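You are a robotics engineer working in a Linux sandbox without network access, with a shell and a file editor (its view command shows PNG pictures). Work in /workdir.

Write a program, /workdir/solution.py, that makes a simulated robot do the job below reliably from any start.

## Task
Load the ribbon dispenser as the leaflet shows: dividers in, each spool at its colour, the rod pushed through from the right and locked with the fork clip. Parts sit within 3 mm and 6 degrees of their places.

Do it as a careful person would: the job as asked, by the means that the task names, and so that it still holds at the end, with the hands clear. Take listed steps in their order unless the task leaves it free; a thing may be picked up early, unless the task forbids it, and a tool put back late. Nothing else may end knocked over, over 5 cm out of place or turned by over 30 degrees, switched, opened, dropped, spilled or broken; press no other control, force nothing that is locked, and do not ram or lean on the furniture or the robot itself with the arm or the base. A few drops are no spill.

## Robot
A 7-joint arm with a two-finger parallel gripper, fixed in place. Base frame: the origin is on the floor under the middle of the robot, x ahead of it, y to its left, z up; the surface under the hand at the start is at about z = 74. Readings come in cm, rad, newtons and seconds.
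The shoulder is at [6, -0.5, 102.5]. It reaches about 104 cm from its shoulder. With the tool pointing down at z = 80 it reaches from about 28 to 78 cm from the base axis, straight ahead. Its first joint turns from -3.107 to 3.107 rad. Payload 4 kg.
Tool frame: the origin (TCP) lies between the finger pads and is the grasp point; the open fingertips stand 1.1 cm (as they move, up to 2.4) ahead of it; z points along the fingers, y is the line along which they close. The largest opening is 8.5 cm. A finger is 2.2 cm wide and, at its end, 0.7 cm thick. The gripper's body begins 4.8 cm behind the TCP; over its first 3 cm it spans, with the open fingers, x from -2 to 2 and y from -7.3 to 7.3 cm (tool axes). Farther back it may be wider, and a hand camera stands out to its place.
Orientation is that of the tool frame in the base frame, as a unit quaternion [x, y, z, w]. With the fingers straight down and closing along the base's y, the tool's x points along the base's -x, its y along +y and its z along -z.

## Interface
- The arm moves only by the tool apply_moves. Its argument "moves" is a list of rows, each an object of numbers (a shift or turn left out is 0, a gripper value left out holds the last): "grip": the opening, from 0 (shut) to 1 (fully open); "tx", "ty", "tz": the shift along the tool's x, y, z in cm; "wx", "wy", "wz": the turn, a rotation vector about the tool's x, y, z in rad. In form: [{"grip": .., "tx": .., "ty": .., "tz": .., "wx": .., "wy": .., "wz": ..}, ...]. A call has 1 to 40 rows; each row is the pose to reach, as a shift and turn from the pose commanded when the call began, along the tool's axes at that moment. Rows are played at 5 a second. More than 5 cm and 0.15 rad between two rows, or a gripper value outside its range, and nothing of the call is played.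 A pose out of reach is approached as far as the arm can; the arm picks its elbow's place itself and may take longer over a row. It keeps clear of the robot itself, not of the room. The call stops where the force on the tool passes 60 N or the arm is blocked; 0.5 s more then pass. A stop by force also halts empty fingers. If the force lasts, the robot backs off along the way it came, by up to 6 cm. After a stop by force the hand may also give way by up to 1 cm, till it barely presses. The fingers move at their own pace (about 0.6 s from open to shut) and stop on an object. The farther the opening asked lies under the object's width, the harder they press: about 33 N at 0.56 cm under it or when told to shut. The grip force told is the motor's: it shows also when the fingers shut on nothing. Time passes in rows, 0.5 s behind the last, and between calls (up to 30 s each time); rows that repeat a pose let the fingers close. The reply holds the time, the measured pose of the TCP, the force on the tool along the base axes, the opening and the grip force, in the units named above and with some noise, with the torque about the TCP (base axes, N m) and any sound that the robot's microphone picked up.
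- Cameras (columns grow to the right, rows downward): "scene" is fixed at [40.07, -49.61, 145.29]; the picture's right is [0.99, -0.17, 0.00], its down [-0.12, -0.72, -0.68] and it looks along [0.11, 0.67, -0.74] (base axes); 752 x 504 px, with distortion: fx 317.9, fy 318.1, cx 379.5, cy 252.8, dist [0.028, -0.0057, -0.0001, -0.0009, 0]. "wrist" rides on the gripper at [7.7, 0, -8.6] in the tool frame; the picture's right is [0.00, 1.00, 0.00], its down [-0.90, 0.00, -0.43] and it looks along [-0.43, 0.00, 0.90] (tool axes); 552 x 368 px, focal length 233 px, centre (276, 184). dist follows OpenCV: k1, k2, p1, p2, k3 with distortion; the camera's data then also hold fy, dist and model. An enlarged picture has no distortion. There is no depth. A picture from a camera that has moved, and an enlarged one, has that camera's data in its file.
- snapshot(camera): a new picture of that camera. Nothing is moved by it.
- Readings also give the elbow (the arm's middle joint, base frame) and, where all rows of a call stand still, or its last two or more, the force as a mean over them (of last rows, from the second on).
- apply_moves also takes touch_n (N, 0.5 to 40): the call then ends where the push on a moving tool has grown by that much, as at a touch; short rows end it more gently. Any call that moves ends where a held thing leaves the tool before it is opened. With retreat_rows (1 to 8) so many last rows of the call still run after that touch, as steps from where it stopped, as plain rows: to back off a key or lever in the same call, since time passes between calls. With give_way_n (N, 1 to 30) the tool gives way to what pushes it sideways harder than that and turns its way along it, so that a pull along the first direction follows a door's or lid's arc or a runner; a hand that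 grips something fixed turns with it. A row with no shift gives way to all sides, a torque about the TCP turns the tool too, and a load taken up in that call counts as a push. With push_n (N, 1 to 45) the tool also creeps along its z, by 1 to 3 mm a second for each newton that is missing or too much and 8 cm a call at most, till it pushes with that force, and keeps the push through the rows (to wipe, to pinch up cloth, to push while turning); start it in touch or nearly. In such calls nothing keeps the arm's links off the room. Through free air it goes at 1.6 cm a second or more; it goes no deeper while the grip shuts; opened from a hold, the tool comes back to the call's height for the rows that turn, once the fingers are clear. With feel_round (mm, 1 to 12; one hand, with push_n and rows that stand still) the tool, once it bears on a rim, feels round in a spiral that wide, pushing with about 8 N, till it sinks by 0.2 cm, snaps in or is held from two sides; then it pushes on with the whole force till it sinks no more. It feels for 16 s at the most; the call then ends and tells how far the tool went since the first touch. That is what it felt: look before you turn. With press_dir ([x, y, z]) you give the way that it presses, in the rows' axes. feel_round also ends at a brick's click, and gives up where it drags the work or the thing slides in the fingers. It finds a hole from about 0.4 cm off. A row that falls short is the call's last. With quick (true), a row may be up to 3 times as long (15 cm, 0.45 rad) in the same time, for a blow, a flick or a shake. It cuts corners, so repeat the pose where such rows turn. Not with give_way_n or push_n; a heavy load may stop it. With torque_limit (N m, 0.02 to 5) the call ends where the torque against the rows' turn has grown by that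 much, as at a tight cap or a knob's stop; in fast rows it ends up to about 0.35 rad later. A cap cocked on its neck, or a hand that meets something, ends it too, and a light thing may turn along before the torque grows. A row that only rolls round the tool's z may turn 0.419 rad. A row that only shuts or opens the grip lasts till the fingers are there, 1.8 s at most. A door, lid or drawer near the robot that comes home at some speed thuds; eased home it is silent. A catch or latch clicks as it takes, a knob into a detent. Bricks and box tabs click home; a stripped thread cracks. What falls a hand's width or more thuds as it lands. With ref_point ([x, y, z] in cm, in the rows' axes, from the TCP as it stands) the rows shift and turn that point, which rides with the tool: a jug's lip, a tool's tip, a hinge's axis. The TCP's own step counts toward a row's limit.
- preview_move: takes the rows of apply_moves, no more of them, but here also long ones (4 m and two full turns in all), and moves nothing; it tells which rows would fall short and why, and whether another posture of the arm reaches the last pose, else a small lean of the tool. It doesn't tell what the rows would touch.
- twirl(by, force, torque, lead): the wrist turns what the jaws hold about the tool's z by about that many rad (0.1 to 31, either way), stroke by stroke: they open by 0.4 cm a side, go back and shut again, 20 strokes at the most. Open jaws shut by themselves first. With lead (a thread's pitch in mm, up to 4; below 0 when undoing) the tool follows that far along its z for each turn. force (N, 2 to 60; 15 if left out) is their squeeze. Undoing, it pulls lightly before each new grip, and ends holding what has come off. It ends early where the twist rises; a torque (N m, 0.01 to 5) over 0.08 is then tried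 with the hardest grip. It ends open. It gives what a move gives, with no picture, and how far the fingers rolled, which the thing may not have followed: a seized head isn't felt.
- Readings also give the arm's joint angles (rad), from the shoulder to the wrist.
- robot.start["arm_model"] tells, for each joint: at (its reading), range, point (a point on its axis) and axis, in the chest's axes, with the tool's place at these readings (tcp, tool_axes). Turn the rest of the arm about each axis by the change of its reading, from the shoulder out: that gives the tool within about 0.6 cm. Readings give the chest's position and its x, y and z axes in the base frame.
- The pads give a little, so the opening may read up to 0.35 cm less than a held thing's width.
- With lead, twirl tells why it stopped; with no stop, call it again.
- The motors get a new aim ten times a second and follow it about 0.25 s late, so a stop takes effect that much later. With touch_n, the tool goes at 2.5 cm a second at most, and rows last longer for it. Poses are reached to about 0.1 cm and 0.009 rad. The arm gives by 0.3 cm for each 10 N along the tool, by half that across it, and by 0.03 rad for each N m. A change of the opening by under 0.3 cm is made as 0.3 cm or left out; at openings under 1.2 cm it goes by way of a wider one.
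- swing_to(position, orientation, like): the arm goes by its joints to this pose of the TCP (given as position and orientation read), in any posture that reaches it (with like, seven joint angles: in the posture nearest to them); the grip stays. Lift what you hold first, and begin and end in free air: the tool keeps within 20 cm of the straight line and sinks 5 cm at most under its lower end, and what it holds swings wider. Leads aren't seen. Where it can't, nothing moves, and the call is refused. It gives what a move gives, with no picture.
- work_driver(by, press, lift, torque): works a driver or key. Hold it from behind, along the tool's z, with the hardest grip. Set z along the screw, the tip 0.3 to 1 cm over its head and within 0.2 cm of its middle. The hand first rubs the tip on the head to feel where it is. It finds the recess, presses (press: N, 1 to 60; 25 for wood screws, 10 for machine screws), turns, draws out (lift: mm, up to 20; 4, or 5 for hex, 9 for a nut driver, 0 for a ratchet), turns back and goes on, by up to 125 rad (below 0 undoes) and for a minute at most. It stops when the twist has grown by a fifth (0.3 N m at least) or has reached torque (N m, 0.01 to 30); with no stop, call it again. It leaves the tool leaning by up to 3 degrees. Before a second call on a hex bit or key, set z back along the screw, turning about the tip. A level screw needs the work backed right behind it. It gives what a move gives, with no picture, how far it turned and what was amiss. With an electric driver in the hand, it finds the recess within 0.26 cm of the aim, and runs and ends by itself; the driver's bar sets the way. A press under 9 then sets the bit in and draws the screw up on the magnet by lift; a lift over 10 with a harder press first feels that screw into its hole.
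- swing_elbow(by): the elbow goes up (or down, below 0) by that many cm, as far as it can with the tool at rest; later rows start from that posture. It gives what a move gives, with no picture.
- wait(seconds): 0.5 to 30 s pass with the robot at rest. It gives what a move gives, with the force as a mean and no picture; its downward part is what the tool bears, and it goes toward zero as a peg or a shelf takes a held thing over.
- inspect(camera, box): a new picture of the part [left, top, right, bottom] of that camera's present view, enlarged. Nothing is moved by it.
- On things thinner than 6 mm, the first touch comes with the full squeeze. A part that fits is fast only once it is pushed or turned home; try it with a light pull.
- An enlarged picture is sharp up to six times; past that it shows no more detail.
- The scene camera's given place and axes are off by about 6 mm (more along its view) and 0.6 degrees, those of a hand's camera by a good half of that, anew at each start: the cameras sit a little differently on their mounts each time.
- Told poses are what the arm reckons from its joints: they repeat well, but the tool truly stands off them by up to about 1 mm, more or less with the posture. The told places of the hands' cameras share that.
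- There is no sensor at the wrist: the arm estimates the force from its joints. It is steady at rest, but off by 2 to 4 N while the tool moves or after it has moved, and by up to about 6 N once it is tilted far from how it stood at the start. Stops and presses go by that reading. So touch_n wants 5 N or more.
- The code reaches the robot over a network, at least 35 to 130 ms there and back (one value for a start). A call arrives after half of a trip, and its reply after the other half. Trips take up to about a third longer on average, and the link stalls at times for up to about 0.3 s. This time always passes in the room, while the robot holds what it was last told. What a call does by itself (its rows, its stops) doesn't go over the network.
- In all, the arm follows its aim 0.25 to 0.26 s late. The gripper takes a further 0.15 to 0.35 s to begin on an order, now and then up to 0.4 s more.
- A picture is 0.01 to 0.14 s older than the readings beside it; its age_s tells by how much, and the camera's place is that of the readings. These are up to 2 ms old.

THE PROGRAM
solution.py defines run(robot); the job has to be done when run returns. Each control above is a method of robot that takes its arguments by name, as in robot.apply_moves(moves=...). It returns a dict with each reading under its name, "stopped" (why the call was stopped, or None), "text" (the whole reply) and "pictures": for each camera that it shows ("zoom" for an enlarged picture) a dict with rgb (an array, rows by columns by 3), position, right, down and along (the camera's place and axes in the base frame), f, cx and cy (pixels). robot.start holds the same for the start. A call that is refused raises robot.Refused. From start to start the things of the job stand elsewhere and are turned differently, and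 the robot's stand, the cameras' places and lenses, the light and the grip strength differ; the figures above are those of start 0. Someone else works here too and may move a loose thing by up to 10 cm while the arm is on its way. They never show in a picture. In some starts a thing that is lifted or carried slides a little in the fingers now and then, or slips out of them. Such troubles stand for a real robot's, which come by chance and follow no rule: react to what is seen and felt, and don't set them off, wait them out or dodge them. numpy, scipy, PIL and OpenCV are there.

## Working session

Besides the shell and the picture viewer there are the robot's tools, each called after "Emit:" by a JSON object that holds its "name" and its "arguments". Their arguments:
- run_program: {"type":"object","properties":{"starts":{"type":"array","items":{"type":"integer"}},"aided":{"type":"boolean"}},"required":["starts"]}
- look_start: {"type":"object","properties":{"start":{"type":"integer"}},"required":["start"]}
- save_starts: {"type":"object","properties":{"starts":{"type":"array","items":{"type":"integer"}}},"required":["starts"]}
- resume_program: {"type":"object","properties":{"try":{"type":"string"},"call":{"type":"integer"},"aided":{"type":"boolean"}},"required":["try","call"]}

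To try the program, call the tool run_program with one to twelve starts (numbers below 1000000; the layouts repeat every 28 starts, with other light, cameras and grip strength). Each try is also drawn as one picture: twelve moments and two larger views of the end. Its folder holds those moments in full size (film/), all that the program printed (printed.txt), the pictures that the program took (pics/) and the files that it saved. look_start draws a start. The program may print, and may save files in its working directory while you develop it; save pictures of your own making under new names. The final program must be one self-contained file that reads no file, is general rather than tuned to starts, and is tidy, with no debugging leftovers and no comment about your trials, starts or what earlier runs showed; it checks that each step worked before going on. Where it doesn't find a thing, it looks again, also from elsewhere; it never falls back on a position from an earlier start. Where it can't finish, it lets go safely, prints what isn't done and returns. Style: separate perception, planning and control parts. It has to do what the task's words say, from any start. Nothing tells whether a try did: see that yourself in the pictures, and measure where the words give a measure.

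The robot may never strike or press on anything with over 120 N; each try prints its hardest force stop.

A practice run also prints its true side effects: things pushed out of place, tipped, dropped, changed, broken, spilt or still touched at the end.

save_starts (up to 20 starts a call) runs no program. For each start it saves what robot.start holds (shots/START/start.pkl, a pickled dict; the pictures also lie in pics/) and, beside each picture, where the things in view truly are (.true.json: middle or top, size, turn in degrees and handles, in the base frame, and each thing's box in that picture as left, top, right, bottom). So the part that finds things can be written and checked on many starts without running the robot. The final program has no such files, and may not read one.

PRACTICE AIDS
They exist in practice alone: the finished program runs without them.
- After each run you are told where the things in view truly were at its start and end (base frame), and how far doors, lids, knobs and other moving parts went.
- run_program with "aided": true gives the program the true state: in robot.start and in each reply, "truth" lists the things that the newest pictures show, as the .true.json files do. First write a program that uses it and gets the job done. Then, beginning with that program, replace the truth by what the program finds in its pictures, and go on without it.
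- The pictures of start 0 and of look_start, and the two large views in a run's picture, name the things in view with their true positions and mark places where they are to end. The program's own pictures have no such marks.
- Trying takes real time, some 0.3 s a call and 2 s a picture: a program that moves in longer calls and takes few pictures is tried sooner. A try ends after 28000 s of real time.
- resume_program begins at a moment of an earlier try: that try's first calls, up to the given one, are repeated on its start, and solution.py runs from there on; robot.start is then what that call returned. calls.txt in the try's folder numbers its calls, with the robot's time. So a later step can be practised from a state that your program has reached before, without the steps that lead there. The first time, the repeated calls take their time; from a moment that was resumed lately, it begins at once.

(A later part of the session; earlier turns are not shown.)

```bash
cd /workdir; cat src/e_find.py src/f_scene.py
```

```text
# --------------------------------------------------------------------------
# Perception, part 3: finding things
# --------------------------------------------------------------------------

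ON_TABLE = leeway(0.8, 0.8, 0.05, 0, 0, 5)
FREE = leeway(0.7, 0.7, 0.7, 12, 12, 12)


def cover(view, placed, margin=0.0):
    """The pixels that the hand and the placed shapes take up, and so many cm around them."""
    canvas = view.paint(*view.hand)
    canvas = cv2.dilate(canvas, np.ones((3, 3), np.uint8), iterations=int(view.focal / 80))
    things = np.zeros_like(canvas)
    for shape, T in placed:
        view.paint(shape, T, things)
    grow = int(margin * view.focal / max(view.eye[2] - TABLE_Z, 5))
    return (canvas | cv2.dilate(things, np.ones((2 * grow + 1, 2 * grow + 1), np.uint8))) > 0


def blobs(view, tone, explained, least_width):
    """Middles and areas (cm2 at table height) of the unexplained patches of a tone."""
    scale = view.focal / max(view.eye[2] - TABLE_Z, 5)
    mask = ((view.tone(tone) > 0.5) & ~explained).astype(np.uint8)
    disc = cv2.getStructuringElement(cv2.MORPH_ELLIPSE, (max(int(least_width * scale), 2),) * 2)
    mask = cv2.morphologyEx(mask, cv2.MORPH_OPEN, disc)
    _, labels = cv2.connectedComponents(cv2.dilate(mask, np.ones((int(scale) | 1,) * 2, np.uint8)))
    found = []
    for label in range(1, labels.max() + 1):
        rows, columns = np.nonzero((labels == label) & (mask > 0))
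        found.append((np.array([columns.mean(), rows.mean()]), len(rows) / scale ** 2))
    return found


def sightings(views, tone, explained, least_width):
    """Points in the room, with areas, where the views show patches of a tone."""
    found = []
    layers = [cv2.blur(v.tone(tone) * ~hidden, (5, 5)) for v, hidden in zip(views, explained)]
    for view, hidden in zip(views, explained):
        for pixel, area in blobs(view, tone, hidden, least_width):
            points = np.array([view.at_height(pixel, TABLE_Z + h) for h in np.arange(0.3, 9, 0.3)])
            votes = 0.3 * np.exp(-(points[:, 2] - TABLE_Z) / 4)
            for other, layer in zip(views, layers):
                if other is not view:
                    votes += other.sample(layer, other.project(points)[None])[0]
            weights = np.maximum(votes - 0.8 * votes.max(), 0)
            found.append((np.average(points, axis=0, weights=weights), area))
    found.sort(key=lambda sighting: -sighting[1])
    return [s for k, s in enumerate(found)
            if all(np.linalg.norm((s[0] - t[0])[:2]) > 3 for t in found[:k])]


class Matcher:
    """Slides the outline of a shape over one view, near a point of the room."""

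    def __init__(self, view, tone, near, around, hidden, pixels_per_cm):
        self.view = view = view.reduced(pixels_per_cm / view.pixels_per_cm(near))
        self.tone, self.scale = tone, view.pixels_per_cm(near)
        self.around = int(around * self.scale)
        layers = np.dstack([view.tone(tone) - 0.4, view.grain])
        layers[cv2.resize(hidden.astype(np.uint8), tuple(view.size), interpolation=cv2.INTER_NEAREST) > 0] = 0
        self.border = self.around + int(25 * self.scale)
        self.layers = np.pad(layers, [(self.border,) * 2] * 2 + [(0, 0)])

    def best(self, shape, T):
        """The score of the best slide, and the pixel where it puts the shape's middle."""
        ring = max(int(0.7 * self.scale), 2)
        pixels = self.view.project(place(T, shape.corners))
        first, last = np.floor(pixels.min(0)).astype(int) - ring - 1, np.ceil(pixels.max(0)).astype(int) + ring + 2
        (left, top), (right, bottom) = first + self.border - self.around, last + self.border + self.around
        if min(left, top) < 0 or right > self.layers.shape[1] or bottom > self.layers.shape[0]:
            return -1.0, pixels.mean(0)
        canvas = self.view.paint(shape, T, np.zeros((last - first)[::-1], np.uint8), first,
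                                 lambda solid: 1 if solid.tone == "metal" else 2)
        inside = (canvas == 2).astype(np.uint8)
        outside = (cv2.dilate(inside, np.ones((2 * ring + 1,) * 2, np.uint8)) > 0) & (canvas == 0)
        outline = edge_directions(cv2.GaussianBlur((canvas > 0).astype(np.float32), (0, 0), 0.7), 0.2)
        pattern = np.dstack([inside / max(inside.sum(), 1) - 0.7 * outside / max(outside.sum(), 1),
                             outline / np.linalg.norm(outline, axis=2).sum()])
        scores = cv2.matchTemplate(self.layers[top:bottom, left:right], pattern.astype(np.float32), cv2.TM_CCORR)
        _, score, _, corner = cv2.minMaxLoc(scores)
        return score, self.view.project(place(T, shape.middle)) + corner - self.around


def find_fixture(shape, views, placed, on_bench):
    """Where a thing of this shape stands on the table, among the patches that are not yet explained."""
    guesses = []
    for view in views:
        hidden = cover(view, placed, 0.3)
        for pixel, area in blobs(view, "mixed", hidden, 1.0):
            near = view.at_height(pixel, TABLE_Z + 1)
            if area > 15 and on_bench(near):
                matcher = Matcher(view, "mixed", near, min(3 + area / 25, 16), hidden, 3.0)
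                for yaw in range(0, 180, 5):
                    T = shift(near[0], near[1], TABLE_Z) @ turn(EZ, yaw)
                    middle = place(T, shape.middle)
                    score, pixel = matcher.best(shape, T)
                    guesses.append((score, moved(T, matcher.view.at_height(pixel, middle[2]) - middle)))
    guesses = [T for _, T in sorted(guesses, key=lambda guess: -guess[0]) if on_bench(T[:3, 3])]
    fits = [fit_shape(shape, T, views, ON_TABLE, placed) for T in distinct(shape, guesses, 4, 1.5)]
    return max(fits, key=lambda fit: fit.edges * min(fit.seen, 0.5), default=Fit(None))


def gap_between(shape, T, U):
    """How far the corners of a shape in one pose lie from those in the other."""
    corners = shape.corners[::max(len(shape.corners) // 80, 1)]
    return np.linalg.norm(place(T, corners)[:, None] - place(U, shape.corners), axis=2).min(1).max()


def distinct(shape, poses, count, apart):
    kept = []
    for T in poses:
        if all(gap_between(shape, T, U) > apart for U in kept):
            kept.append(T)
            if len(kept) == count:
                break
    return kept


def crossing(views, pixels, fallback):
    """The point nearest to the rays through these pixels."""
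    A, b = 1e-3 * np.eye(3), 1e-3 * fallback
    for view, pixel in zip(views, pixels):
        ray = unit(view.at_height(pixel, TABLE_Z) - view.eye)
        across = np.eye(3) - np.outer(ray, ray)
        A, b = A + across, b + across @ view.eye
    return np.linalg.solve(A, b)


def find_loose(shape, tone, attitudes, views, near, placed):
    """The pose of a part that lies in any of the attitudes with its patch of tone near a point."""
    matchers = [Matcher(view, tone, near, 2.5, cover(view, []), 5.0) for view in views]
    patch = np.mean([solid.middle for solid in shape.solids if solid.tone != "metal"], axis=0)
    guesses = []
    for R in attitudes:
        T = moved(R, near - place(R, patch))
        scores, pixels = zip(*(matcher.best(shape, T) for matcher in matchers))
        middle = place(T, shape.middle)
        middle_seen = crossing([matcher.view for matcher in matchers], pixels, middle)
        miss = max(np.linalg.norm(m.view.project(middle_seen) - p) / m.scale for m, p in zip(matchers, pixels))
        guesses.append((np.mean(scores) - 0.3 * miss, moved(T, middle_seen - middle)))
    guesses = [T for _, T in sorted(guesses, key=lambda guess: -guess[0])]
    slack = FREE * np.r_[1, 1, 1, [min(4 / shape.radius, 1)] * 3]
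    fits = [fit_shape(shape, T, views, slack, placed) for T in distinct(shape, guesses, 6, 0.9)]
    best = max(fits, key=lambda fit: fit.quality * min(fit.seen, 0.6) + min(clearance(shape, fit.pose, placed) + 0.3, 0))
    again = fit_shape(shape, best.pose, views, slack / 2, placed)
    return max(best, again, key=lambda fit: fit.quality)


def dot_votes(views, dispenser, placed):
    """For each bay and colour, how well the bay's dots show that colour."""
    votes = np.zeros((len(BAY_Y), len(COLOURS)))
    for view in views:
        for x, z in ((0, FLOOR_Z + 0.05), (-3.965, 0.95), (-3.43, 2.165)):
            points = place(dispenser, [(x, y, z) for y in BAY_Y])
            seen = view.unhidden(points, [(DISPENSER, dispenser), *placed])
            for k, colour in enumerate(COLOURS):
                votes[:, k] += seen * view.sample(view.tone(colour), view.project(points)[None])[0]
    return votes


def dotted_side(views, dispenser):
    """The dispenser's pose or its half turn, whichever has the dots on its front."""
    def dots_seen(T):
        points = place(T, [(x, y, z) for y in BAY_Y for x, z in ((-3.965, 0.95), (-3.43, 2.165))])
        return sum(np.sum(view.unhidden(points, [(DISPENSER, T)])
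                          * view.sample(view.tone(colour), view.project(points)[None])[0])
                   for view in views for colour in COLOURS)
    return max(dispenser, dispenser @ turn(EZ, 180), key=dots_seen)


def find_backdrop(views):
    """The leaflet that stands at the back, as a slab that leans away from its foot."""
    for view in views:
        count, labels = cv2.connectedComponents((view.tone("mixed") > 0.5).astype(np.uint8))
        for label in sorted(set(labels[0]) - {0}, key=lambda k: -np.sum(labels == k))[:1]:
            patch = labels == label
            columns = np.flatnonzero(patch[0])
            if len(columns) > 60 and view.tone("white")[patch].mean() > 0.2:
                feet = np.array([view.at_height(np.array([c, patch[:, c].argmin()]), TABLE_Z)
                                 for c in columns])
                x = np.percentile(feet[:, 0], 60)
                ends = feet[np.abs(feet[:, 0] - x) < 1.5, 1]
                if len(ends) > 40:
                    side = [(x - 0.3, 0), (x + 20, 0), (x + 20, 32), (x + 15, 32)]
                    return Shape([prism(side, 1, ends.min() - 1, ends.max() + 1, "white")], step=2.0)
    return None


def bare_table(views, points):
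    """Which of these points of the table does one of the views show as plain wood?"""
    return np.any([view.unhidden(points, []) & (view.sample(view.tone("wood"), view.project(points)[None])[0] > 0.5)
                   for view in views], axis=0)


def facing(normal, spin):
    """A pose whose y is the normal, spun about it."""
    y = unit(normal)
    x = unit(np.cross(y, EZ)) if abs(y[2]) < 0.999 else EX
    return pose(np.c_[x, y, np.cross(x, y)]) @ turn(EY, spin)


def directions(elevation, count, sweep=360):
    e, a = np.radians(elevation), np.radians(np.arange(count) * sweep / count)
    return list(np.c_[np.cos(e) * np.cos(a), np.cos(e) * np.sin(a), np.full(count, np.sin(e))])


def attitudes(kind):
    """The ways a part may lie: first those on a level top, then those leaning on something."""
    if kind == "rod":
        return [[facing(d, 0) for e in slopes for d in directions(e, 90)]
                for slopes in ((-3,), (-26, -18, -10, -3, 5, 13, 21, 29))]
    edgeways = directions(0, 12, 180)
    leaning = directions(70, 8) + directions(50, 12) + directions(25, 14)
    if kind == "spool":
        return [[facing(d, 0) for d in [EZ] + edgeways + leaning]]
    return [[facing(EZ, spin) for spin in range(0, 360, 10)],
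            [facing(d, spin) for d in [EZ] + edgeways + leaning for spin in range(0, 360, 20)]]


# --------------------------------------------------------------------------
# What is known of the bench
# --------------------------------------------------------------------------

class Setback(Exception):
    """A step did not go as planned; the bench has to be looked over again."""


@dataclass(eq=False)
class Thing:
    name: str
    kind: str
    shape: Shape
    tone: str = "mixed"
    pose: np.ndarray = None

    @property
    def middle(self):
        return place(self.pose, self.shape.middle)


class Scene:
    def __init__(self):
        self.dispenser = Thing("dispenser", "fixture", DISPENSER)
        self.rack = Thing("divider rest", "fixture", RACK)
        self.spool_rest = Thing("spool rest", "fixture", SPOOL_REST)
        self.rod_rest = Thing("rod rest", "fixture", ROD_REST)
        self.leaflet = Thing("leaflet", "fixture", None)
        self.dividers = [Thing("divider", "divider", DIVIDER, "black") for _ in SLOT_Y]
        self.spools = {c: Thing(c + " spool", "spool", SPOOLS[c], c) for c in COLOURS}
        self.rod = Thing("rod", "rod", ROD, "black")
        self.clip = Thing("clip", "clip", CLIP, "orange")
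        self.fixtures = [self.dispenser, self.rack, self.spool_rest, self.rod_rest]
        self.parts = [*self.dividers, *self.spools.values(), self.rod, self.clip]
        self.bay_colours = None
        self.bare_spots = np.zeros((0, 3))

    def placed(self, *but):
        return [(thing.shape, thing.pose) for thing in [*self.fixtures, self.leaflet, *self.parts]
                if thing.pose is not None and thing not in but]

    def top(self, *but):
        """The height of the tallest thing on the bench."""
        return max([place(T, shape.corners)[:, 2].max() for shape, T in self.placed(self.leaflet, *but)]
                   + [TABLE_Z + WALL_TOP])

    def on_bench(self, point):
        """Does a point lie ahead of the robot, within its reach and in front of the leaflet?"""
        back = np.inf if self.leaflet.pose is None else self.leaflet.shape.low[0]
        return 25 < point[0] < back and np.hypot(*point[:2]) < 88

    def slot(self, k):
        return self.dispenser.pose @ shift(0, SLOT_Y[k], FLOOR_Z)

    def bay(self, k):
        return self.dispenser.pose @ shift(0, BAY_Y[k], SPOOL_SEAT_Z)

    def rod_seat(self, back=0.0):
        return self.dispenser.pose @ shift(0, -WALL_OUT - back, HOLE_Z)

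    def clip_seat(self, above=0.0):
        return self.dispenser.pose @ shift(0, CLIP_Y, FLOOR_Z + CLIP_BLADE + above)

    def rack_slots(self):
        return [] if self.rack.pose is None else [self.rack.pose @ shift(0, y, REST_FLOOR) for y in RACK_Y]

    def move_dispenser(self, T):
        """Take a new pose for the dispenser, and with it for what it holds."""
        change = T @ inv(self.dispenser.pose)
        for part in self.parts:
            if part.pose is not None and self.in_dispenser(part):
                part.pose = change @ part.pose
        self.dispenser.pose = T

    def in_dispenser(self, part):
        x, y, z = place(inv(self.dispenser.pose), part.middle)
        return abs(x) < 3 and abs(y) < 9 and z < 7.5


def sits_in(part, seat, within=0.3, degrees=6):
    """Does a part lie in this seat, whichever way round it may do so?"""
    if part.pose is None:
        return False
    T = inv(seat) @ part.pose
    axes = [1] if part.kind in ("spool", "rod") else [1, 2]
    return (np.linalg.norm(place(T, part.shape.middle) - part.shape.middle) < within
            and all(abs(T[k, k]) > np.cos(np.radians(degrees)) for k in axes)
            and {"spool": 1, "rod": T[1, 1]}.get(part.kind, T[2, 2]) > 0)


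def rod_entered(scene):
    """How far the rod's tip stands in the dispenser's first hole, or None if it is elsewhere."""
    if scene.rod.pose is not None:
        T = inv(scene.dispenser.pose) @ scene.rod.pose
        if T[1, 1] > 0.9:
            outside = (-WALL_OUT - T[1, 3]) / T[1, 1]
            x, _, z = place(T, (0, outside, 0))
            if np.hypot(x, z - HOLE_Z) < 0.6 and -1 < outside < ROD_LENGTH - 0.3:
                return ROD_LENGTH - outside
    return None


def clip_entered(scene):
    """How far the clip stands above its seat with its prongs in the guide, or None."""
    if scene.clip.pose is not None:
        T = inv(scene.clip_seat()) @ scene.clip.pose
        x, y, z = place(T, (0, 0, -CLIP_BLADE))
        if T[2, 2] > 0.96 and abs(x) < 0.4 and abs(y) < 0.3 and z + CLIP_BLADE < GUIDE_TOP - FLOOR_Z - 0.15:
            return z + CLIP_BLADE
    return None
```

```bash
cd /workdir; cat src/g_plan.py src/h_arm.py
```

```text
# --------------------------------------------------------------------------
# Planning: reach, routes, grasps and places to put things
# --------------------------------------------------------------------------

SHOULDER = np.array([6.0, -0.5, 102.5])
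UPPER_ARM, FOREARM, HAND_LENGTH = 42.1, 31.45, 30.95
HAND_DOWN = turn(EX, 180)  # fingers down, camera on the side of +x
OPEN = 8.5


def posture(T):
    """The joint angles for a tool pose with the elbow upright, or None if it is out of reach."""
    wrist = place(T, (0, 0, -HAND_LENGTH)) - SHOULDER
    span = np.linalg.norm(wrist)
    if not 28 < span < 72.3:
        return None
    swing = np.arctan2(wrist[1], wrist[0])
    lean = np.arccos(wrist[2] / span) - np.arccos((UPPER_ARM ** 2 + span ** 2 - FOREARM ** 2) / (2 * UPPER_ARM * span))
    bend = np.arccos((span ** 2 - UPPER_ARM ** 2 - FOREARM ** 2) / (2 * UPPER_ARM * FOREARM))
    R = (Rotation.from_euler("ZY", [swing, lean + bend]).as_matrix().T @ T[:3, :3]) * (-1, -1, 1)
    return np.array([swing, lean, 0, bend, -np.arctan2(R[1, 2], R[0, 2]),
                     np.arccos(np.clip(R[2, 2], -1, 1)), -np.arctan2(R[2, 1], -R[2, 0])])


def strain(T):
    """How near a tool pose comes to the ends of the joints: 0 at ease, infinite beyond them."""
    q = posture(T)
    if q is None:
        return np.inf
    shares = [(1.0 - q[3]) / 0.7, (abs(q[4]) - 1.1) / 1.0, (0.5 - q[5]) / 0.35,
              (q[5] - 1.6) / 0.35, (abs(q[6]) - 1.9) / 0.95]
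    return np.inf if max(shares) > 1 else float(np.sum(np.maximum(shares, 0) ** 2))


def lean_and_twist(T):
    """A tool's lean from the vertical as a rotation vector, and its twist about the vertical."""
    axis = np.cross(-EZ, T[:3, 2])
    lean = unit(axis) * np.radians(angle_between(-EZ, T[:3, 2]))
    twist = heading(Rotation.from_rotvec(-lean).apply(T[:3, 0]))
    outward = heading(place(T, (0, 0, -HAND_LENGTH)) - SHOULDER)
    return lean, outward + (twist - outward + 180) % 360 - 180


def between(start, goal):
    """Tool poses from one to the other that never twist the wrist across the end of its range."""
    (lean_a, twist_a), (lean_b, twist_b) = lean_and_twist(start), lean_and_twist(goal)
    count = 1 + int(max(np.linalg.norm(goal[:3, 3] - start[:3, 3]) / 4.2,
                        (np.radians(abs(twist_b - twist_a)) + np.linalg.norm(lean_b - lean_a)) / 0.14))
    return [nudge(np.r_[start[:3, 3] + s * (goal - start)[:3, 3], lean_a + s * (lean_b - lean_a)])
            @ turn(EZ, twist_a + s * (twist_b - twist_a)) @ HAND_DOWN for s in np.linspace(0, 1, count + 1)]


def lowest(T, load=None):
    """The height of the lowest point of the hand and of what it holds."""
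    points = [fingers_shape(0).corners, fingers_shape(OPEN).corners, hand_body_shape().corners]
    if load is not None:
        points.append(load)
    return place(T, np.vstack(points))[:, 2].min()


def route(start, goal, floor, load=None):
    """Poses that lead up, across with everything above the floor, and down to the goal."""
    start, end = (raised(T, max(floor - lowest(T, load), 0)) for T in (start, goal))
    return [raised(T, max(floor - lowest(T, load), 0)) for T in between(start, end)] + [goal]


def vantage(point, distance, floor, like=None, aside=0.0):
    """A tool pose from which the camera sees a point just above the fingertips."""
    sight = CAMERA_MOUNT @ turn(EX, 7) @ shift(aside, 0, distance)
    outward = turn(EZ, heading(point - SHOULDER))
    options = [(0.0, like)] if like is not None else []
    options += [(0.5 + abs(tilt - 18) / 40, outward @ turn(EY, -tilt) @ HAND_DOWN) for tilt in range(-12, 43, 6)]
    poses = []
    for cost, R in options:
        T = pose(R[:3, :3], point - R[:3, :3] @ sight[:3, 3])
        T = raised(T, max(floor - lowest(T), 0))
        poses.append((cost + 0.6 * strain(T), T))
    cost, T = min(poses, key=lambda option: option[0])
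    if cost == np.inf:
        raise Setback("no place to look from")
    return T


@dataclass(eq=False)
class Grasp:
    tool: np.ndarray  # in the part's frame
    width: float
    opening: float
    cost: float
    to_seat: bool = True


def pinch(point, approach, closing, width, depth):
    """The tool pose that has a point on the pads' middle line, so far behind the fingertips."""
    R = np.c_[np.cross(closing, approach), closing, approach]
    return pose(R, point - R[:, 2] * (finger_reach(width) - depth))


def slanted_pinch(z, far_face, slant, width):
    """Pads on the sides of a flat part, slanted out of its plane, down to its far face."""
    T = pinch(np.array([0, 0, z]), turn(EX, slant)[:3, :3] @ -EZ, EX, width, 0)
    into, tip = np.sign(slant) * EY, finger_reach(width)
    low_side = np.sign(T[:3, 0] @ into) * min((90 - abs(slant)) / 35, 1)
    T = T @ shift(-0.95 * low_side, 0, 0.15)
    corners = place(T, [(x, 0, tip - back) for x, back in mirrored([(0.8, 0), (1.09, 0.3)])])
    return moved(T, into * (far_face - (corners @ into).max()))


def grasps_of(kind):
    """The ways to hold a part, apart from those that its symmetries give."""
    def about(axis, degrees):
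        return turn(axis, degrees)[:3, :3] @ -EZ

    def both(angles):
        return sorted({s * a for a in angles for s in (-1, 1)})

    if kind == "divider":
        return ([Grasp(pinch(np.array([0, 0, 4.6]), about(EY, a), EY, 0.37, depth), 0.37, opening,
                       abs(a) / 40 + cost, abs(a) < 50)
                 for a in both((0, 8, 14, 20, 28, 40, 60, 85))
                 for depth, opening, cost in ((0.9, 1.7, 0), (0.3, 1.3, 1))]
                + [Grasp(slanted_pinch(4.35, 0.14, a, 2.36), 2.36, 3.5, 1.5 + abs(abs(a) - 45) / 30, abs(a) < 60)
                   for a in both((35, 45, 55, 70, 90))]
                + [Grasp(slanted_pinch(0.85, 0.14, a, 5.8), 5.8, 7.0, 4, False) for a in both((70, 90))]
                + [Grasp(pinch(np.array([x, 0, z]), about(EY, a), EY, 0.37, 0.3), 0.37, 1.4, 4, False)
                   for x, z, angles in ((2.2, 1, (60, 90, 135, 180)), (-2.2, 1, (-60, -90, -135, 180)),
                                        (0, 0.7, (150, 180, -150))) for a in angles])
    if kind == "spool":
        return ([Grasp(pinch(np.zeros(3), about(EX, a), EX, 4.9, 0.5 + abs(a) / 50), 4.9, opening,
                       abs(a) / 15 + cost, a == 0)
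                 for a in both((0, 15, 30)) for opening, cost in ((6.8, 0), (5.7, 0.5))]
                + [Grasp(slanted_pinch(0, 0.9, a, 4.9), 4.9, opening, 2 + abs(abs(a) - 45) / 30 + cost, False)
                   for a in both((35, 45, 55, 70, 90)) for opening, cost in ((6.8, 0), (5.7, 0.5))])
    if kind == "rod":
        return ([Grasp(pinch(np.array([0, -1.6, 0]), about(EX, 18), -EX, 2.36, 0.45), 2.36, 4.0, 0)]
                + [Grasp(pinch(np.array([0, y, 0]), about(EX, a), s * EX, width, 0.4), width, width + 1.3,
                         2 + abs(a) / 20 + y / 10, False)
                   for y, width in ((-1.25, 2.36), (2.5, 1.0), (6, 1.0), (9, 1.0))
                   for a in both((0, 20)) for s in (-1, 1)])
    return ([Grasp(slanted_pinch(0.8, 0.5, a, 2.94), 2.94, opening, abs(abs(a) - 45) / 20 + cost, abs(a) < 62)
             for a in both((35, 45, 52, 60, 75, 90)) for opening, cost in ((4.4, 0), (3.6, 0.6))]
            + [Grasp(slanted_pinch(z, 0.15, a, 2.94), 2.94, 4.0, 3, False) for z in (-1, -3) for a in both((70, 90))]
            + [Grasp(pinch(np.array([0, 0, 0.9]), about(EY, a), EY, 1.16, 0.4), 1.16, 2.4, 2.5 + abs(a) / 40, abs(a) < 50)
               for a in both((0, 20, 45, 70, 90))])


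def symmetries(kind):
    """The turns that leave a part looking the same."""
    flips = [np.eye(4)] if kind == "rod" else [np.eye(4), turn(EZ, 180)]
    rolls = range(0, 360, 10) if kind in ("rod", "spool") else [0]
    return [turn(EY, roll) @ flip for roll in rolls for flip in flips]


@dataclass(eq=False)
class Target:
    """A place for a part, which it enters from so far off along a way."""
    pose: np.ndarray
    way: np.ndarray
    standoff: float
    in_dispenser: bool = False
    cost: float = 0.0


@dataclass
class Plan:
    pick: np.ndarray
    grasp: Grasp
    target: Target


def pose_cost(T):
    lean = angle_between(T[:3, 2], -EZ)
    return np.inf if lean > 65 else strain(T) + (lean / 40) ** 2


def hand_room(T, widths, placed):
    """The least gap that the fingers, at these openings, and the hand's body keep."""
    return min([clearance(fingers_shape(width), T, placed, 0.6) for width in widths]
               + [clearance(hand_body_shape(), T, placed, 1.3) - 0.7])


def pick_cost(scene, part, T, grasp):
    """What it costs to come down on a part at this tool pose; infinite if the hand has no room."""
    others = scene.placed(part)
    lifted = [(shape, raised(U, 0.1)) for shape, U in [(part.shape, part.pose)]]
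    if strain(raised(T, 9)) == np.inf or hand_room(T, [grasp.width], others) < -0.08:
        return np.inf
    room = min(hand_room(raised(T, h), [grasp.opening], others + lifted) for h in (0.15, 1.2, 3, 6))
    return np.inf if room < 0.08 else 2 * (0.6 - room)


def place_cost(scene, part, T, grasp, target):
    """What it costs to bring the hand to this tool pose along the target's way, and off it."""
    others = scene.placed(part)
    far = moved(T, target.way * target.standoff)
    if max(strain(raised(far, 6)), strain(raised(T, 6))) == np.inf:
        return np.inf
    room = hand_room(T, [grasp.width, release_opening(grasp)], others)
    for U in (moved(T, target.way * 1.5), (T + far) / 2, far, raised(far, 4), raised(T, 2), raised(T, 5)):
        if room > -0.08:
            room = min(room, hand_room(U, [release_opening(grasp)], others))
    return np.inf if room <= -0.08 else strain(far) + 2 * (0.6 - room)


def release_opening(grasp):
    return min(grasp.opening, grasp.width + 1.1)


def cheapest(options, true_cost, patience=60):
    """Of (rough cost, option) pairs, the option that costs least once the rest of its cost is added."""
    best, choice = np.inf, None
    for k, (cost, option) in enumerate(sorted((o for o in options if o[0] < np.inf), key=lambda o: o[0])):
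        if cost >= best or (choice is not None and k > patience):
            break
        cost += true_cost(option)
        if cost < best:
            best, choice = cost, option
    return best, choice


def plan_place(scene, part, grasp, targets):
    """The best target for a part in this grasp: (cost, (target, turn of the part in it))."""
    options = [(target.cost + pose_cost(target.pose @ turned @ grasp.tool), (target, turned))
               for target in targets if grasp.to_seat or not target.in_dispenser
               for turned in symmetries(part.kind)
               if (target.pose @ turned @ grasp.tool)[2, 2] < -0.4]
    return cheapest(options, lambda o: place_cost(scene, part, o[0].pose @ o[1] @ grasp.tool, grasp, o[0]), 6)


def plan_pick(scene, part, onward_cost):
    """The best way to take a part, given what each grasp costs afterwards: (tool pose, grasp)."""
    P = facing(part.pose[:3, 1], 0) if part.kind in ("rod", "spool") else part.pose
    P = pose(P[:3, :3], part.pose[:3, 3])
    tools = [(P @ turned @ grasp.tool, grasp) for grasp in grasps_of(part.kind) for turned in symmetries(part.kind)]
    options = [(grasp.cost + pose_cost(T), (T, grasp)) for T, grasp in tools if T[2, 2] < -0.4]
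    onward_cost = lru_cache(maxsize=None)(onward_cost)

    def rest_of_cost(option):
        onward = onward_cost(option[1])
        return onward + pick_cost(scene, part, *option) if onward < np.inf else np.inf

    return cheapest(options, rest_of_cost, 25)[1]


def plan_transfer(scene, part, targets):
    places = {}

    def onward_cost(grasp):
        cost, places[grasp] = plan_place(scene, part, grasp, targets)
        return cost

    pick = plan_pick(scene, part, onward_cost)
    return pick and Plan(*pick, places[pick[1]][0])


def free_spot(scene, part, offsets):
    """A point of the table, near the middle of the bench, with room at these offsets from it."""
    spots = scene.bare_spots
    for shape, T in scene.placed(part):
        spots = spots[shape.depth(place(inv(T), spots + EZ * 0.5)) > 1]
    if not len(spots):
        return None
    grid = np.round(spots[:, :2] - spots[:, :2].min(0)).astype(int) + 1
    bare = np.zeros(grid.max(0) + 2, bool)
    bare[tuple(grid.T)] = True
    room = ndimage.distance_transform_edt(bare)
    least = np.min([ndimage.map_coordinates(room, (grid + offset[:2]).T, order=0) for offset in offsets], axis=0)
    score = np.minimum(least, 8) - 0.12 * np.abs(np.hypot(*spots[:, :2].T) - 57)
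    score -= 0.04 * np.linalg.norm(spots - scene.dispenser.pose[:3, 3], axis=1)
    return spots[score.argmax()] if least[score.argmax()] > 3 else None


def table_targets(scene, part, upright=False):
    """Places on the bare table from which a part is easy to take in the grasp that seats it."""
    targets = []
    for degrees in (0, 25, -25, 50, -50):
        R = turn(EZ, degrees + (0 if part.kind == "rod" else -90))
        lying = {"rod": shift(0, -7, KNOB_RADIUS - 0.03) @ turn(EX, -2.4),
                 "clip": shift(0, 0, 0.58) @ turn(EX, 85.5),
                 "divider": shift(0, 2.6, 0.185) @ turn(EX, 90),
                 "spool": shift(z=SPOOL_RADIUS) if upright else shift(z=SPOOL_HALF) @ turn(EX, 90)}[part.kind]
        spot = free_spot(scene, part, [R[:3, 1] * y for y in ((-9, -4, 0, 5, 10) if part.kind == "rod" else (-4, 0, 2))])
        if spot is not None:
            targets.append(Target(shift(*spot) @ R @ lying, EZ, 2.0, cost=abs(degrees) / 50))
    return targets


def stopovers(scene, part):
    """Lists of places, best first, where a part can be set down to be taken in a new grasp."""
    places = []
    if part.kind == "divider":
        places = scene.rack_slots()
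    elif part.kind == "spool" and scene.spool_rest.pose is not None:
        places = [scene.spool_rest.pose @ shift(0, y, SPOOL_REST_Z) for y in np.linspace(-11, 11, 9)]
    others = [(shape, T) for shape, T in scene.placed(part, scene.rack, scene.spool_rest)]
    yield [Target(T, EZ, 2.5) for T in places if clearance(part.shape, raised(T, 1.5), others, 1.8) > 1.5]
    if part.kind == "spool":
        yield table_targets(scene, part, upright=True)
    yield table_targets(scene, part)


# --------------------------------------------------------------------------
# Control: the arm and its fingers
# --------------------------------------------------------------------------

class Arm:
    """Moves the tool through poses of the base frame and keeps track of the commanded one."""

    def __init__(self, robot):
        self.robot = robot
        self.reading = robot.start
        self.aim = self.pose
        self.load = None  # points of the held part, in the tool's frame

    @property
    def pose(self):
        return pose(Rotation.from_quat(self.reading["orientation"]).as_matrix(), self.reading["position"])

    @property
    def width(self):
        return self.reading["width"]

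    def _call(self, control, **arguments):
        try:
            self.reading = control(**arguments)
        except self.robot.Refused as refusal:
            raise Setback(f"the robot refused: {refusal}") from refusal

    def _rows(self, poses, step):
        rows, last = [], self.aim
        for T in poses:
            change = difference(inv(last) @ T)
            count = 1 + int(max(np.linalg.norm(change[:3]) / step, np.linalg.norm(change[3:]) / 0.145))
            if np.abs(change).max() > 1e-4:
                rows += [last @ nudge(change * k / count) for k in range(1, count + 1)]
            last = T
        return rows

    def glide(self, *poses, opening=None, step=4.5, touch=None):
        """Go through the poses in straight lines. Returns "done", "touch" or "short"."""
        rows = self._rows(poses, step) + [poses[-1]]
        grip = {} if opening is None else {"grip": float(min(opening / OPEN, 1))}
        guard = {} if touch is None else {"touch_n": touch}
        for first in range(0, len(rows), 40):
            batch, start = rows[first:first + 40], self.aim
            moves = [dict(zip(("tx", "ty", "tz", "wx", "wy", "wz"), map(float, difference(inv(start) @ T))), **grip)
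                     for T in batch]
            self._call(self.robot.apply_moves, moves=moves, **guard)
            stopped = self.reading["stopped"] or ""
            if "as much as was asked" in stopped:
                self.aim = self._reached([start] + batch, stopped)
                return "touch"
            if stopped or "out of reach" in self.reading["text"]:
                self.aim = self.pose
                if "left the tool" in stopped:
                    self.load = None
                    raise Setback("the part slipped out of the fingers")
                return "short"
            self.aim = batch[-1]
        return "done"

    def _reached(self, line, stopped):
        """After a touch the commanded pose lies on the rows' line, as far along as the tool got."""
        row = int(re.search(r"row (\d+)", stopped).group(1))
        poses = [a @ nudge(difference(inv(a) @ b) * s)
                 for a, b in list(zip(line, line[1:]))[max(row - 5, 0):row] for s in np.linspace(0, 1, 21)]
        return min(poses, key=lambda T: np.linalg.norm((T - self.pose)[:3, 3]))

    def grip(self, opening):
        """Open or shut the fingers where the tool stands."""
        if opening > self.width:
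            self.load = None
        self.glide(self.aim, opening=opening)

    def swing(self, goal):
        """Go by the joints to the upright-elbow posture of a pose."""
        angles = posture(goal)
        if angles is None:
            raise Setback("a pose is out of reach")
        self._call(self.robot.swing_to, position=goal[:3, 3].tolist(), like=angles.tolist(),
                   orientation=Rotation.from_matrix(goal[:3, :3]).as_quat().tolist())
        arrived = np.linalg.norm((self.pose - goal)[:3, 3]) < 0.5
        self.aim = goal if arrived else self.pose

    def travel(self, goal, floor, opening=None):
        """Go to a pose in free air, over everything lower than the floor."""
        if self.glide(*route(self.aim, goal, floor, self.load), opening=opening) != "done":
            self.glide(raised(self.aim, max(floor + 9 - lowest(self.aim, self.load), 0)))
            self.swing(raised(goal, max(floor + 9 - lowest(goal, self.load), 0)))
            if self.glide(goal, opening=opening) != "done":
                raise Setback("the arm did not get there")
        self.aim = self.aim @ nudge(0.3 * difference(inv(self.aim) @ self.pose))
```

```bash
cd /workdir; cat dev/off.py dev/xlib.py dev/x5.py dev/p3.py; ls runs runs/012_start2 runs/012_start2/pics | head -80; ls shots/0 shots/0/pics; head -c 3000 all.txt
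```

```text
"""offline helpers"""
import glob,json,sys,time,pickle,os
sys.path.insert(0,'/workdir')
exec(''.join(open(f).read() for f in sorted(glob.glob('/workdir/src/*.py'))))
from PIL import Image
np.set_printoptions(precision=2,suppress=True,linewidth=160)
def load(png,width=8.5,gains=None,mount=CAMERA_MOUNT,tool=None):
    j=json.load(open(png[:-4]+'.json')); rgb=np.array(Image.open(png).convert('RGB'))
    cam=pose(Rotation.from_matrix(np.c_[j['right'],j['down'],j['along']]).as_matrix(),j['position'])
    if gains is None: gains=wood_gains(rgb)
    v=View((rgb*gains/255).astype(np.float32),j['f'],(j['cx']-.5,j['cy']-.5),cam@inv(CAMERA_MOUNT) if tool is None else tool,width,mount); v.gains=gains
    return v
def overlay(view,items,scale=1,hiders=()):
    im=cv2.resize(np.clip(view.image*255,0,255).astype(np.uint8),None,fx=scale,fy=scale,interpolation=cv2.INTER_CUBIC)
    cols=[(0,255,0),(255,0,255),(0,255,255),(255,255,0),(255,0,0)]
    for k,(s,T) in enumerate(items):
        t=Trace(view,s,T,[h for h in list(hiders)+list(items) if h[1] is not T],2000)
        for p in (t.pixels+.5)*scale-.5: cv2.circle(im,(int(p[0]*8),int(p[1]*8)),7,cols[k%5],-1,cv2.LINE_AA,3)
    return im
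def sheet(ims,cols,out='/workdir/pics/m1.png'):
    h=max(i.shape[0] for i in ims); w=max(i.shape[1] for i in ims); rows=(len(ims)+cols-1)//cols
    S=np.zeros((rows*h,cols*w,3),np.uint8)
    for k,i in enumerate(ims): S[k//cols*h:k//cols*h+i.shape[0],k%cols*w:k%cols*w+i.shape[1]]=i
    Image.fromarray(S).save(out)
def show6(T): d=difference(T); return np.r_[d[:3],np.degrees(d[3:])]
def tone_picture(v):
    pal=dict(wood=(120,90,40),white=(255,255,255),grey=(110,130,150),black=(0,0,0),red=(255,0,0),orange=(255,140,0),yellow=(255,255,0),green=(0,200,0),blue=(0,0,255),pink=(255,130,220))
    L=np.stack([v.tone(t)*(1.05 if t=='black' else 1) for t in pal]+[np.full(v.image.shape[:2],0.4)]); return np.array(list(pal.values())+[(0,255,255)],np.uint8)[L.argmax(0)]
import pickle
HAND_DOWN = np.diag([1.,-1,-1,1])
def rd(o): return pose(Rotation.from_quat(o['orientation']).as_matrix(), o['position'])
class A2:
    def __init__(s,robot):
        s.r=robot; s.o=robot.start; s.T=rd(s.o); s.t=0
    def rows(s,path,step,ang,grip):
        rows=[]; last=s.T
        for T in path:
            d=difference(inv(last)@T); n=int(max(np.linalg.norm(d[:3])/step,np.linalg.norm(d[3:])/ang))+1
            for k in range(1,n+1):
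                v=difference(inv(s.T)@last@nudge(d*k/n)); r=dict(zip(('tx','ty','tz','wx','wy','wz'),map(float,v)))
                if grip is not None: r['grip']=float(grip/8.52) if grip<8.5 else 1.0
                rows.append(r)
            last=T
        return rows
    def go(s,*path,step=4,ang=0.14,grip=None,hold=1,tag=None,**kw):
        rows=s.rows(path,step,ang,grip)
        s.o=o=s.r.apply_moves(moves=rows+[rows[-1]]*hold,**kw); s.T=path[-1]
        if tag or o['stopped']: s.show(tag)
        if o['stopped'] or 'push_n' in kw or 'give_way_n' in kw: s.T=rd(o)
        return o
    def grip(s,w,tag=None): 
        s.o=s.r.apply_moves(moves=[dict(grip=float(min(1,w/8.52)))]*2)
        if tag: s.show(tag)
    def show(s,tag):
        o=s.o; e=rd(o)[:3,3]-s.T[:3,3]; a=np.degrees(difference(rd(o)@inv(s.T))[3:])
        extra=[l for l in o['text'].split('\n') if l.split(':')[0] not in ('time','position','orientation','force','moment','width','gripper_force','joint angles','elbow','chest position','chest axes',"joints allow a turn about the tool's z of")]
        print(tag,o['time'],'err',np.round(e,2),np.round(a,1),'F',o['force'],'w',o['width'],o["gripper_force"],(o["stopped"] or "")[:50],[x[:150] for x in extra if not x.startswith(("stopped","mean"))])
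    def swing(s,T,like):
        s.o=s.r.swing_to(position=[float(v) for v in T[:3,3]],orientation=[float(v) for v in Rotation.from_matrix(T[:3,:3]).as_quat()],like=like); s.T=T
    def zoom(s,target,k):
        c=s.T[:3,3]+s.T[:3,:3]@CAM_P; v=(s.T[:3,:3]@CAM_R).T@(np.array(target)-c)
        u=276+233.2*v[0]/v[2]; w=184+233.2*v[1]/v[2]; a=276/k;b=184/k
        u=np.clip(u,a,552-a); w=np.clip(w,b,368-b)
        return s.r.inspect(camera='wrist',box=[float(u-a),float(w-b),float(u+a),float(w+b)])
CAM_P=np.array([7.7,0,-8.6]); CAM_R=np.array([[0,1,0],[-0.9023,0,-0.4311],[-0.4311,0,0.9023]]).T
def truth(o):
    T={}
    for t in o['truth']: T.setdefault(t['name'],[]).append(t)
    return T
def up(T,h): return moved(T,[0,0,h])
def disp_frame(T,flip=False):
    t=T['white ribbon dispenser'][0]; yaw=(t['yaw']+180)%180-90+180*flip
    return shift(*t['centre'][:2],74)@turn(EZ,yaw)@shift(0,-0.24,0)
def exact(a,T,n=3,tag=None):
    errs=[]
    for k in range(n):
        e=difference(inv(rd(a.o))@T); errs.append((round(float(np.linalg.norm(e[:3])),3),round(float(np.degrees(np.linalg.norm(e[3:]))),2)))
        if errs[-1][0]<0.03 and errs[-1][1]<0.15: break
        a.go(a.T@nudge(e),hold=1)
    e=difference(inv(rd(a.o))@T); errs.append((round(float(np.linalg.norm(e[:3])),3),round(float(np.degrees(np.linalg.norm(e[3:]))),2)))
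    if tag: print(tag,errs)
def run(robot):
    a=A2(robot); a.show=lambda t:None; log=[]; known={}
    def see(tag,cam='scene'):
        o=robot.snapshot(camera=cam); T=truth(o)
        log.append(dict(tag=tag,truth=o['truth'],tool=rd(a.o),w=a.o['width'],t=a.o['time'],text=a.o['text'])); known.update(T); return T
    def dframe():
        t=known['white ribbon dispenser'][0]; return shift(*t['centre'][:2],74)@turn(EZ,t['yaw']+90)@shift(0,-0.25,0)
    def fwd(T): return T if T[0,0]>0 else T@turn(EZ,180)
    def lost(tag):
        if a.o['stopped'] and 'force on the tool changed' not in a.o['stopped']: print(tag,a.o['time'],a.o['stopped'][:90],'w',a.o['width'],[l[:80] for l in a.o['text'].split('\n') if 'sound' in l or 'heard' in l])
        return a.o['width']<0.15 or (a.o['stopped'] and 'force on the tool changed' not in a.o['stopped'])
    def fetch(name,frame,G,opening,tag):
        for k in range(3):
            P=frame(); a.go(up(P@G,12),up(P@G,6),grip=opening); see(tag+' pre','wrist'); Q=frame()
            if np.linalg.norm(Q[:3,3]-P[:3,3])<0.2: break
            print(tag,'moved',np.round(Q[:3,3]-P[:3,3],1)); a.go(up(a.T,6))
        a.go(Q@G,step=2); a.grip(0); w=a.o['width']; see(tag+' shut','wrist')
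        a.go(up(a.T,10),step=2); see(tag+' lift','wrist')
        return not lost(tag+' lift')
    def giveup(tag):
        robot.wait(seconds=1); see(tag+' lost'); see(tag+' lost','wrist'); a.grip(8.5); a.go(up(a.T,10)); see(tag+' lost','wrist')
    def body():
        see('start')
        a.go(up(a.T,max(0,100-a.T[2,3]))); a.swing(shift(55,known['white ribbon dispenser'][0]['centre'][1],104)@turn(EY,-25)@HAND_DOWN,[0,0.7,0,1.3,0,1.0,0]); see('over','wrist')
        G=shift(0,0,3.8)@turn(EY,-20)@HAND_DOWN@shift(0,0,-2.4)
        for i,t in enumerate(list(known['black divider'])):
            def frame():
                u=min(known['black divider'],key=lambda u:np.linalg.norm(np.subtract(u['centre'],t['centre'])))
                return fwd(shift(*u['centre'][:2],74+REST_FLOOR)@turn(EZ,u['yaw']+90))
            if not fetch('d',frame,G,1.6,'div%d'%i): giveup('div'); continue
            S=fwd(dframe()@shift(0,SLOT_Y[i],FLOOR_Z))
            a.go(up(S@G,7),up(S@G,5.5)); see('div%d over'%i,'wrist')
            if lost('div carry'): giveup('div'); continue
            S=fwd(dframe()@shift(0,SLOT_Y[i],FLOOR_Z)); a.go(up(S@G,2.0))
            a.go(*[S@shift(0,y,z)@G for y,z in ((0,1.7),(0,1.4),(.15,1.3),(-.15,1.2),(.25,1.1),(-.25,1.0),(0,0.9),(0,-0.3))],step=0.3,hold=0,touch_n=12)
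            h=(rd(a.o)-S@G)[2,3]
            if h>0.25: print('div',i,'left',round(h,2))
            a.grip(1.6); a.go(up(a.T,7))
        G=shift(0,0,1.6)@turn(EZ,90)@HAND_DOWN
        for i,c in enumerate(COLOURS):
            def frame():
                t=known[c+' ribbon spool'][0]; return fwd(shift(*t['centre'])@turn(EZ,t['yaw']))
            if not fetch(c,frame,G,7,c): giveup(c); continue
            S=fwd(dframe()@shift(0,BAY_Y[i],3.92)); a.go(up(S@G,9),up(S@G,5.8)); see(c+' over','wrist')
            if lost(c+' carry'): giveup(c); continue
            S=fwd(dframe()@shift(0,BAY_Y[i],3.92)); a.go(up(S@G,5.7))
            a.go(up(a.T,-6.1),step=0.4,hold=0,touch_n=8); h=(rd(a.o)-S@G)[2,3]
            if h>0.3: print(c,'left',round(h,2))
            a.grip(6); a.go(up(a.T,9))
        a.go(shift(52,-5,100)@HAND_DOWN); see('mid')
        G=shift(0,-1.5,-0.4)@turn(EX,18)@turn(EZ,-90)@HAND_DOWN@shift(0,0,-2.38)
        def frame():
            t=known['spindle rod'][0]; return shift(*t['centre'])@turn(EZ,t['yaw'])@shift(0,-7.5,-0.05)
        if not fetch('rod',frame,G,4,'rod'): giveup('rod'); return
        D=dframe(); S=lambda back: D@shift(0,-WALL_OUT-back,HOLE_Z+0.08)@G
        if D[0,0]<0: a.go(shift(58,D[1,3],98)@HAND_DOWN)
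        a.go(up(S(19.5),8),S(19.5)); see('rod over','wrist')
        if lost('rod carry'): giveup('rod'); return
        a.go(S(-0.3),step=0.5,hold=0,touch_n=12); print('rod',np.round(place(inv(D),place(rd(a.o)@inv(G),[0,0,0])),2))
        a.grip(4); a.go(up(a.T,10)); see('end')
    try: body()
    except Exception as e: print('EXC',repr(e)[:100])
    pickle.dump(log,open('log.pkl','wb'))
exec(open('/workdir/dev/off.py').read())
fs=['runs/007_start%d/pics/004_wrist.png'%s for s in (0,12)]+[sorted(glob.glob('runs/012_start%d/pics/*wrist.png'%s))[1] for s in (2,3,4,5,6,7,8,9)]
ims=[]
for f in fs:
    v=load(f); placed=[]; t0=time.time(); r=[]
    for sh in (DISPENSER,RACK,SPOOL_REST,ROD_REST):
        F=find_fixture(sh,[v],placed,lambda p:30<p[0]<84 and abs(p[1])<50)
        if F.pose is not None: placed.append((sh,F.pose)); r.append('%.1f,%.1f,%.0f e%.2f t%.2f s%.2f'%(*F.pose[:2,3],(heading(F.pose[:3,0])+90)%180-90,F.edges,F.tones,F.seen))
    print(' | '.join(r),'%.1fs'%(time.time()-t0))
    ims+=[overlay(v,placed)[:300]]
sheet(ims,3)
runs:
003_start1
004_start1
005_start1
006_start1
007_start0
007_start1
007_start12
008_start1
009_start1
010_start1
011_start1
012_start2
012_start3
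012_start4
012_start5
012_start6
012_start7
012_start8
012_start9

runs/012_start2:
calls.txt
film
film.png
log.pkl
pics
printed.txt
solution.py

runs/012_start2/pics:
000_scene.json
000_scene.png
000_wrist.json
000_wrist.png
001_scene.json
001_scene.png
005_wrist.json
005_wrist.png
007_wrist.json
007_wrist.png
011_wrist.json
011_wrist.png
013_wrist.json
013_wrist.png
015_wrist.json
015_wrist.png
023_wrist.json
023_wrist.png
027_wrist.json
027_wrist.png
029_wrist.json
029_wrist.png
031_scene.json
031_scene.png
032_wrist.json
032_wrist.png
035_wrist.json
035_wrist.png
037_wrist.json
037_wrist.png
041_wrist.json
041_wrist.png
044_wrist.json
044_wrist.png
046_wrist.json
046_wrist.png
053_wrist.json
053_wrist.png
057_wrist.json
057_wrist.png
059_wrist.json
059_wrist.png
062_wrist.json
062_wrist.png
069_wrist.json
069_wrist.png
073_wrist.json
073_wrist.png
075_wrist.json
shots/0:
pics
start.pkl

shots/0/pics:
000_scene.json
000_scene.png
000_scene.true.json
000_wrist.json
000_wrist.png
000_wrist.true.json
0 [41.69, 19.44, 105.66] [0.0, 1.0, 0.0, 0.0] [0.01, -0.01, 102.48] [ 40.07 -49.61 145.29] [ 0.1144  0.6678 -0.7355] 317.9
     white ribbon dispenser [65.8, -8.4, 76.9] [20.5, 9.2, 5.9] -86.0 0 [74.0, 79.9]
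     red ribbon spool [51.3, 0.6, 77.1] [4.9, 4.9, 2.2] 164.0 90 [74.6, 79.5]
     yellow ribbon spool [55.7, 16.1, 77.1] [4.9, 4.9, 2.2] 164.0 90 [74.6, 79.5]
     green ribbon spool [49.9, -4.6, 77.1] [4.9, 4.9, 2.2] 164.0 90 [74.6, 79.5]
     blue ribbon spool [54.3, 10.9, 77.1] [4.9, 4.9, 2.2] 164.0 90 [74.6, 79.5]
     pink ribbon spool [52.8, 5.8, 77.1] [4.9, 4.9, 2.2] 164.0 90 [74.6, 79.5]
     black divider [78.2, -1.5, 77.3] [0.4, 5.9, 5.4] -92.0 0 [74.6, 80.0]
     black divider [78.0, -6.0, 77.3] [0.4, 5.9, 5.4] -92.0 0 [74.6, 80.0]
     black divider [77.9, -10.5, 77.3] [0.4, 5.9, 5.4] -92.0 0 [74.6, 80.0]
     black divider [77.8, -15.0, 77.3] [0.4, 5.9, 5.4] -92.0 0 [74.6, 80.0]
     orange fork clip [64.7, 13.1, 74.5] [1.2, 3.0, 6.4] -145.0 85 [73.6, 75.3]
     spindle rod [45.3, -20.0, 76.5] [2.4, 2.4, 20.2] -32.0 90 [75.1, 77.8]
     spool rest [52.8, 5.8, 74.6] [27.0, 5.2, 1.2] -106.0 0 [74.0, 75.2]
1 [38.39, 17.04, 99.96] [0.0, 1.0, 0.0, 0.0] [-0.01, -0.01, 102.5] [  5.45 -49.89 129.36] [ 0.7714  0.1991 -0.6044] 305.7
     white ribbon dispenser [61.6, -5.9, 76.9] [20.5, 9.2, 5.9] -94.0 0 [74.0, 79.9]
     red ribbon spool [46.4, 1.4, 77.1] [4.9, 4.9, 2.2] -169.0 90 [74.6, 79.5]
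     yellow ribbon spool [43.2, 17.3, 77.1] [4.9, 4.9, 2.2] -169.0 90 [74.6, 79.5]
     green ribbon spool [47.4, -3.9, 77.1] [4.9, 4.9, 2.2] -169.0 90 [74.6, 79.5]
     blue ribbon spool [44.3, 12.0, 77.1] [4.9, 4.9, 2.2] -169.0 90 [74.6, 79.5]
     pink ribbon spool [45.3, 6.7, 77.1] [4.9, 4.9, 2.2] -169.0 90 [74.6, 79.5]
     black divider [73.6, 2.5, 77.3] [0.4, 5.9, 5.4] -90.0 0 [74.6, 80.0]
     black divider [73.6, -2.0, 77.3] [0.4, 5.9, 5.4] -90.0 0 [74.6, 80.0]
     black divider [73.6, -6.5, 77.3] [0.4, 5.9, 5.4] -90.0 0 [74.6, 80.0]
     black divider [73.6, -11.0, 77.3] [0.4, 5.9, 5.4] -90.0 0 [74.6, 80.0]
     orange fork clip [67.7, 13.4, 74.5] [1.2, 3.0, 6.4] 175.0 85 [73.6, 75.3]
     spindle rod [44.5, -21.1, 76.5] [2.4, 2.4, 20.2] -10.0 90 [75.1, 77.8]
     spool rest [45.3, 6.7, 74.6] [27.0, 5.2, 1.2] -79.0 0 [74.0, 75.2]
2 [35.76, -26.01, 107.99] [0.001, 1.0, 0.0, 0.0] [0.01, 0.01, 102.49] [ 39.89 -49.68 145.12] [-0.1635  0.4559 -0.8749] 292.0
     white ribbon dispenser [66.2, -7.5, 76.9] [20.5, 9.2, 5.9] -80.0 0 [74.0, 79.9]
     red ribbon spool [53.2, 0.4, 77.1] [4.9, 4.9, 2.2] -168.0 90 [74.6, 79.5]
     yellow ribbon spool [49.8, 16.2, 77.1] [4.9, 4.9, 2.2] -168.0 90 [74.6, 79.5]
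     green ribbon spool [54.3, -4.9, 77.1] [4.9, 4.9, 2.2] -168.0 90 [74.6, 79.5]
     blue ribbon spool [51.0, 10.9, 77.1] [4.9, 4.9, 2.2] -168.0 90 [74.6, 79.5]
     pink ribbon spool [52.1, 5.6, 77.1] [4.9, 4.9, 2.2] -168.0 90 [74.6, 79.5]
     black divider [78.1, 2.1, 77.3] [0.4, 5.9, 5.4] -91.0 0 [74.6, 80.0]
     black divider [78.0, -2.4, 7
```

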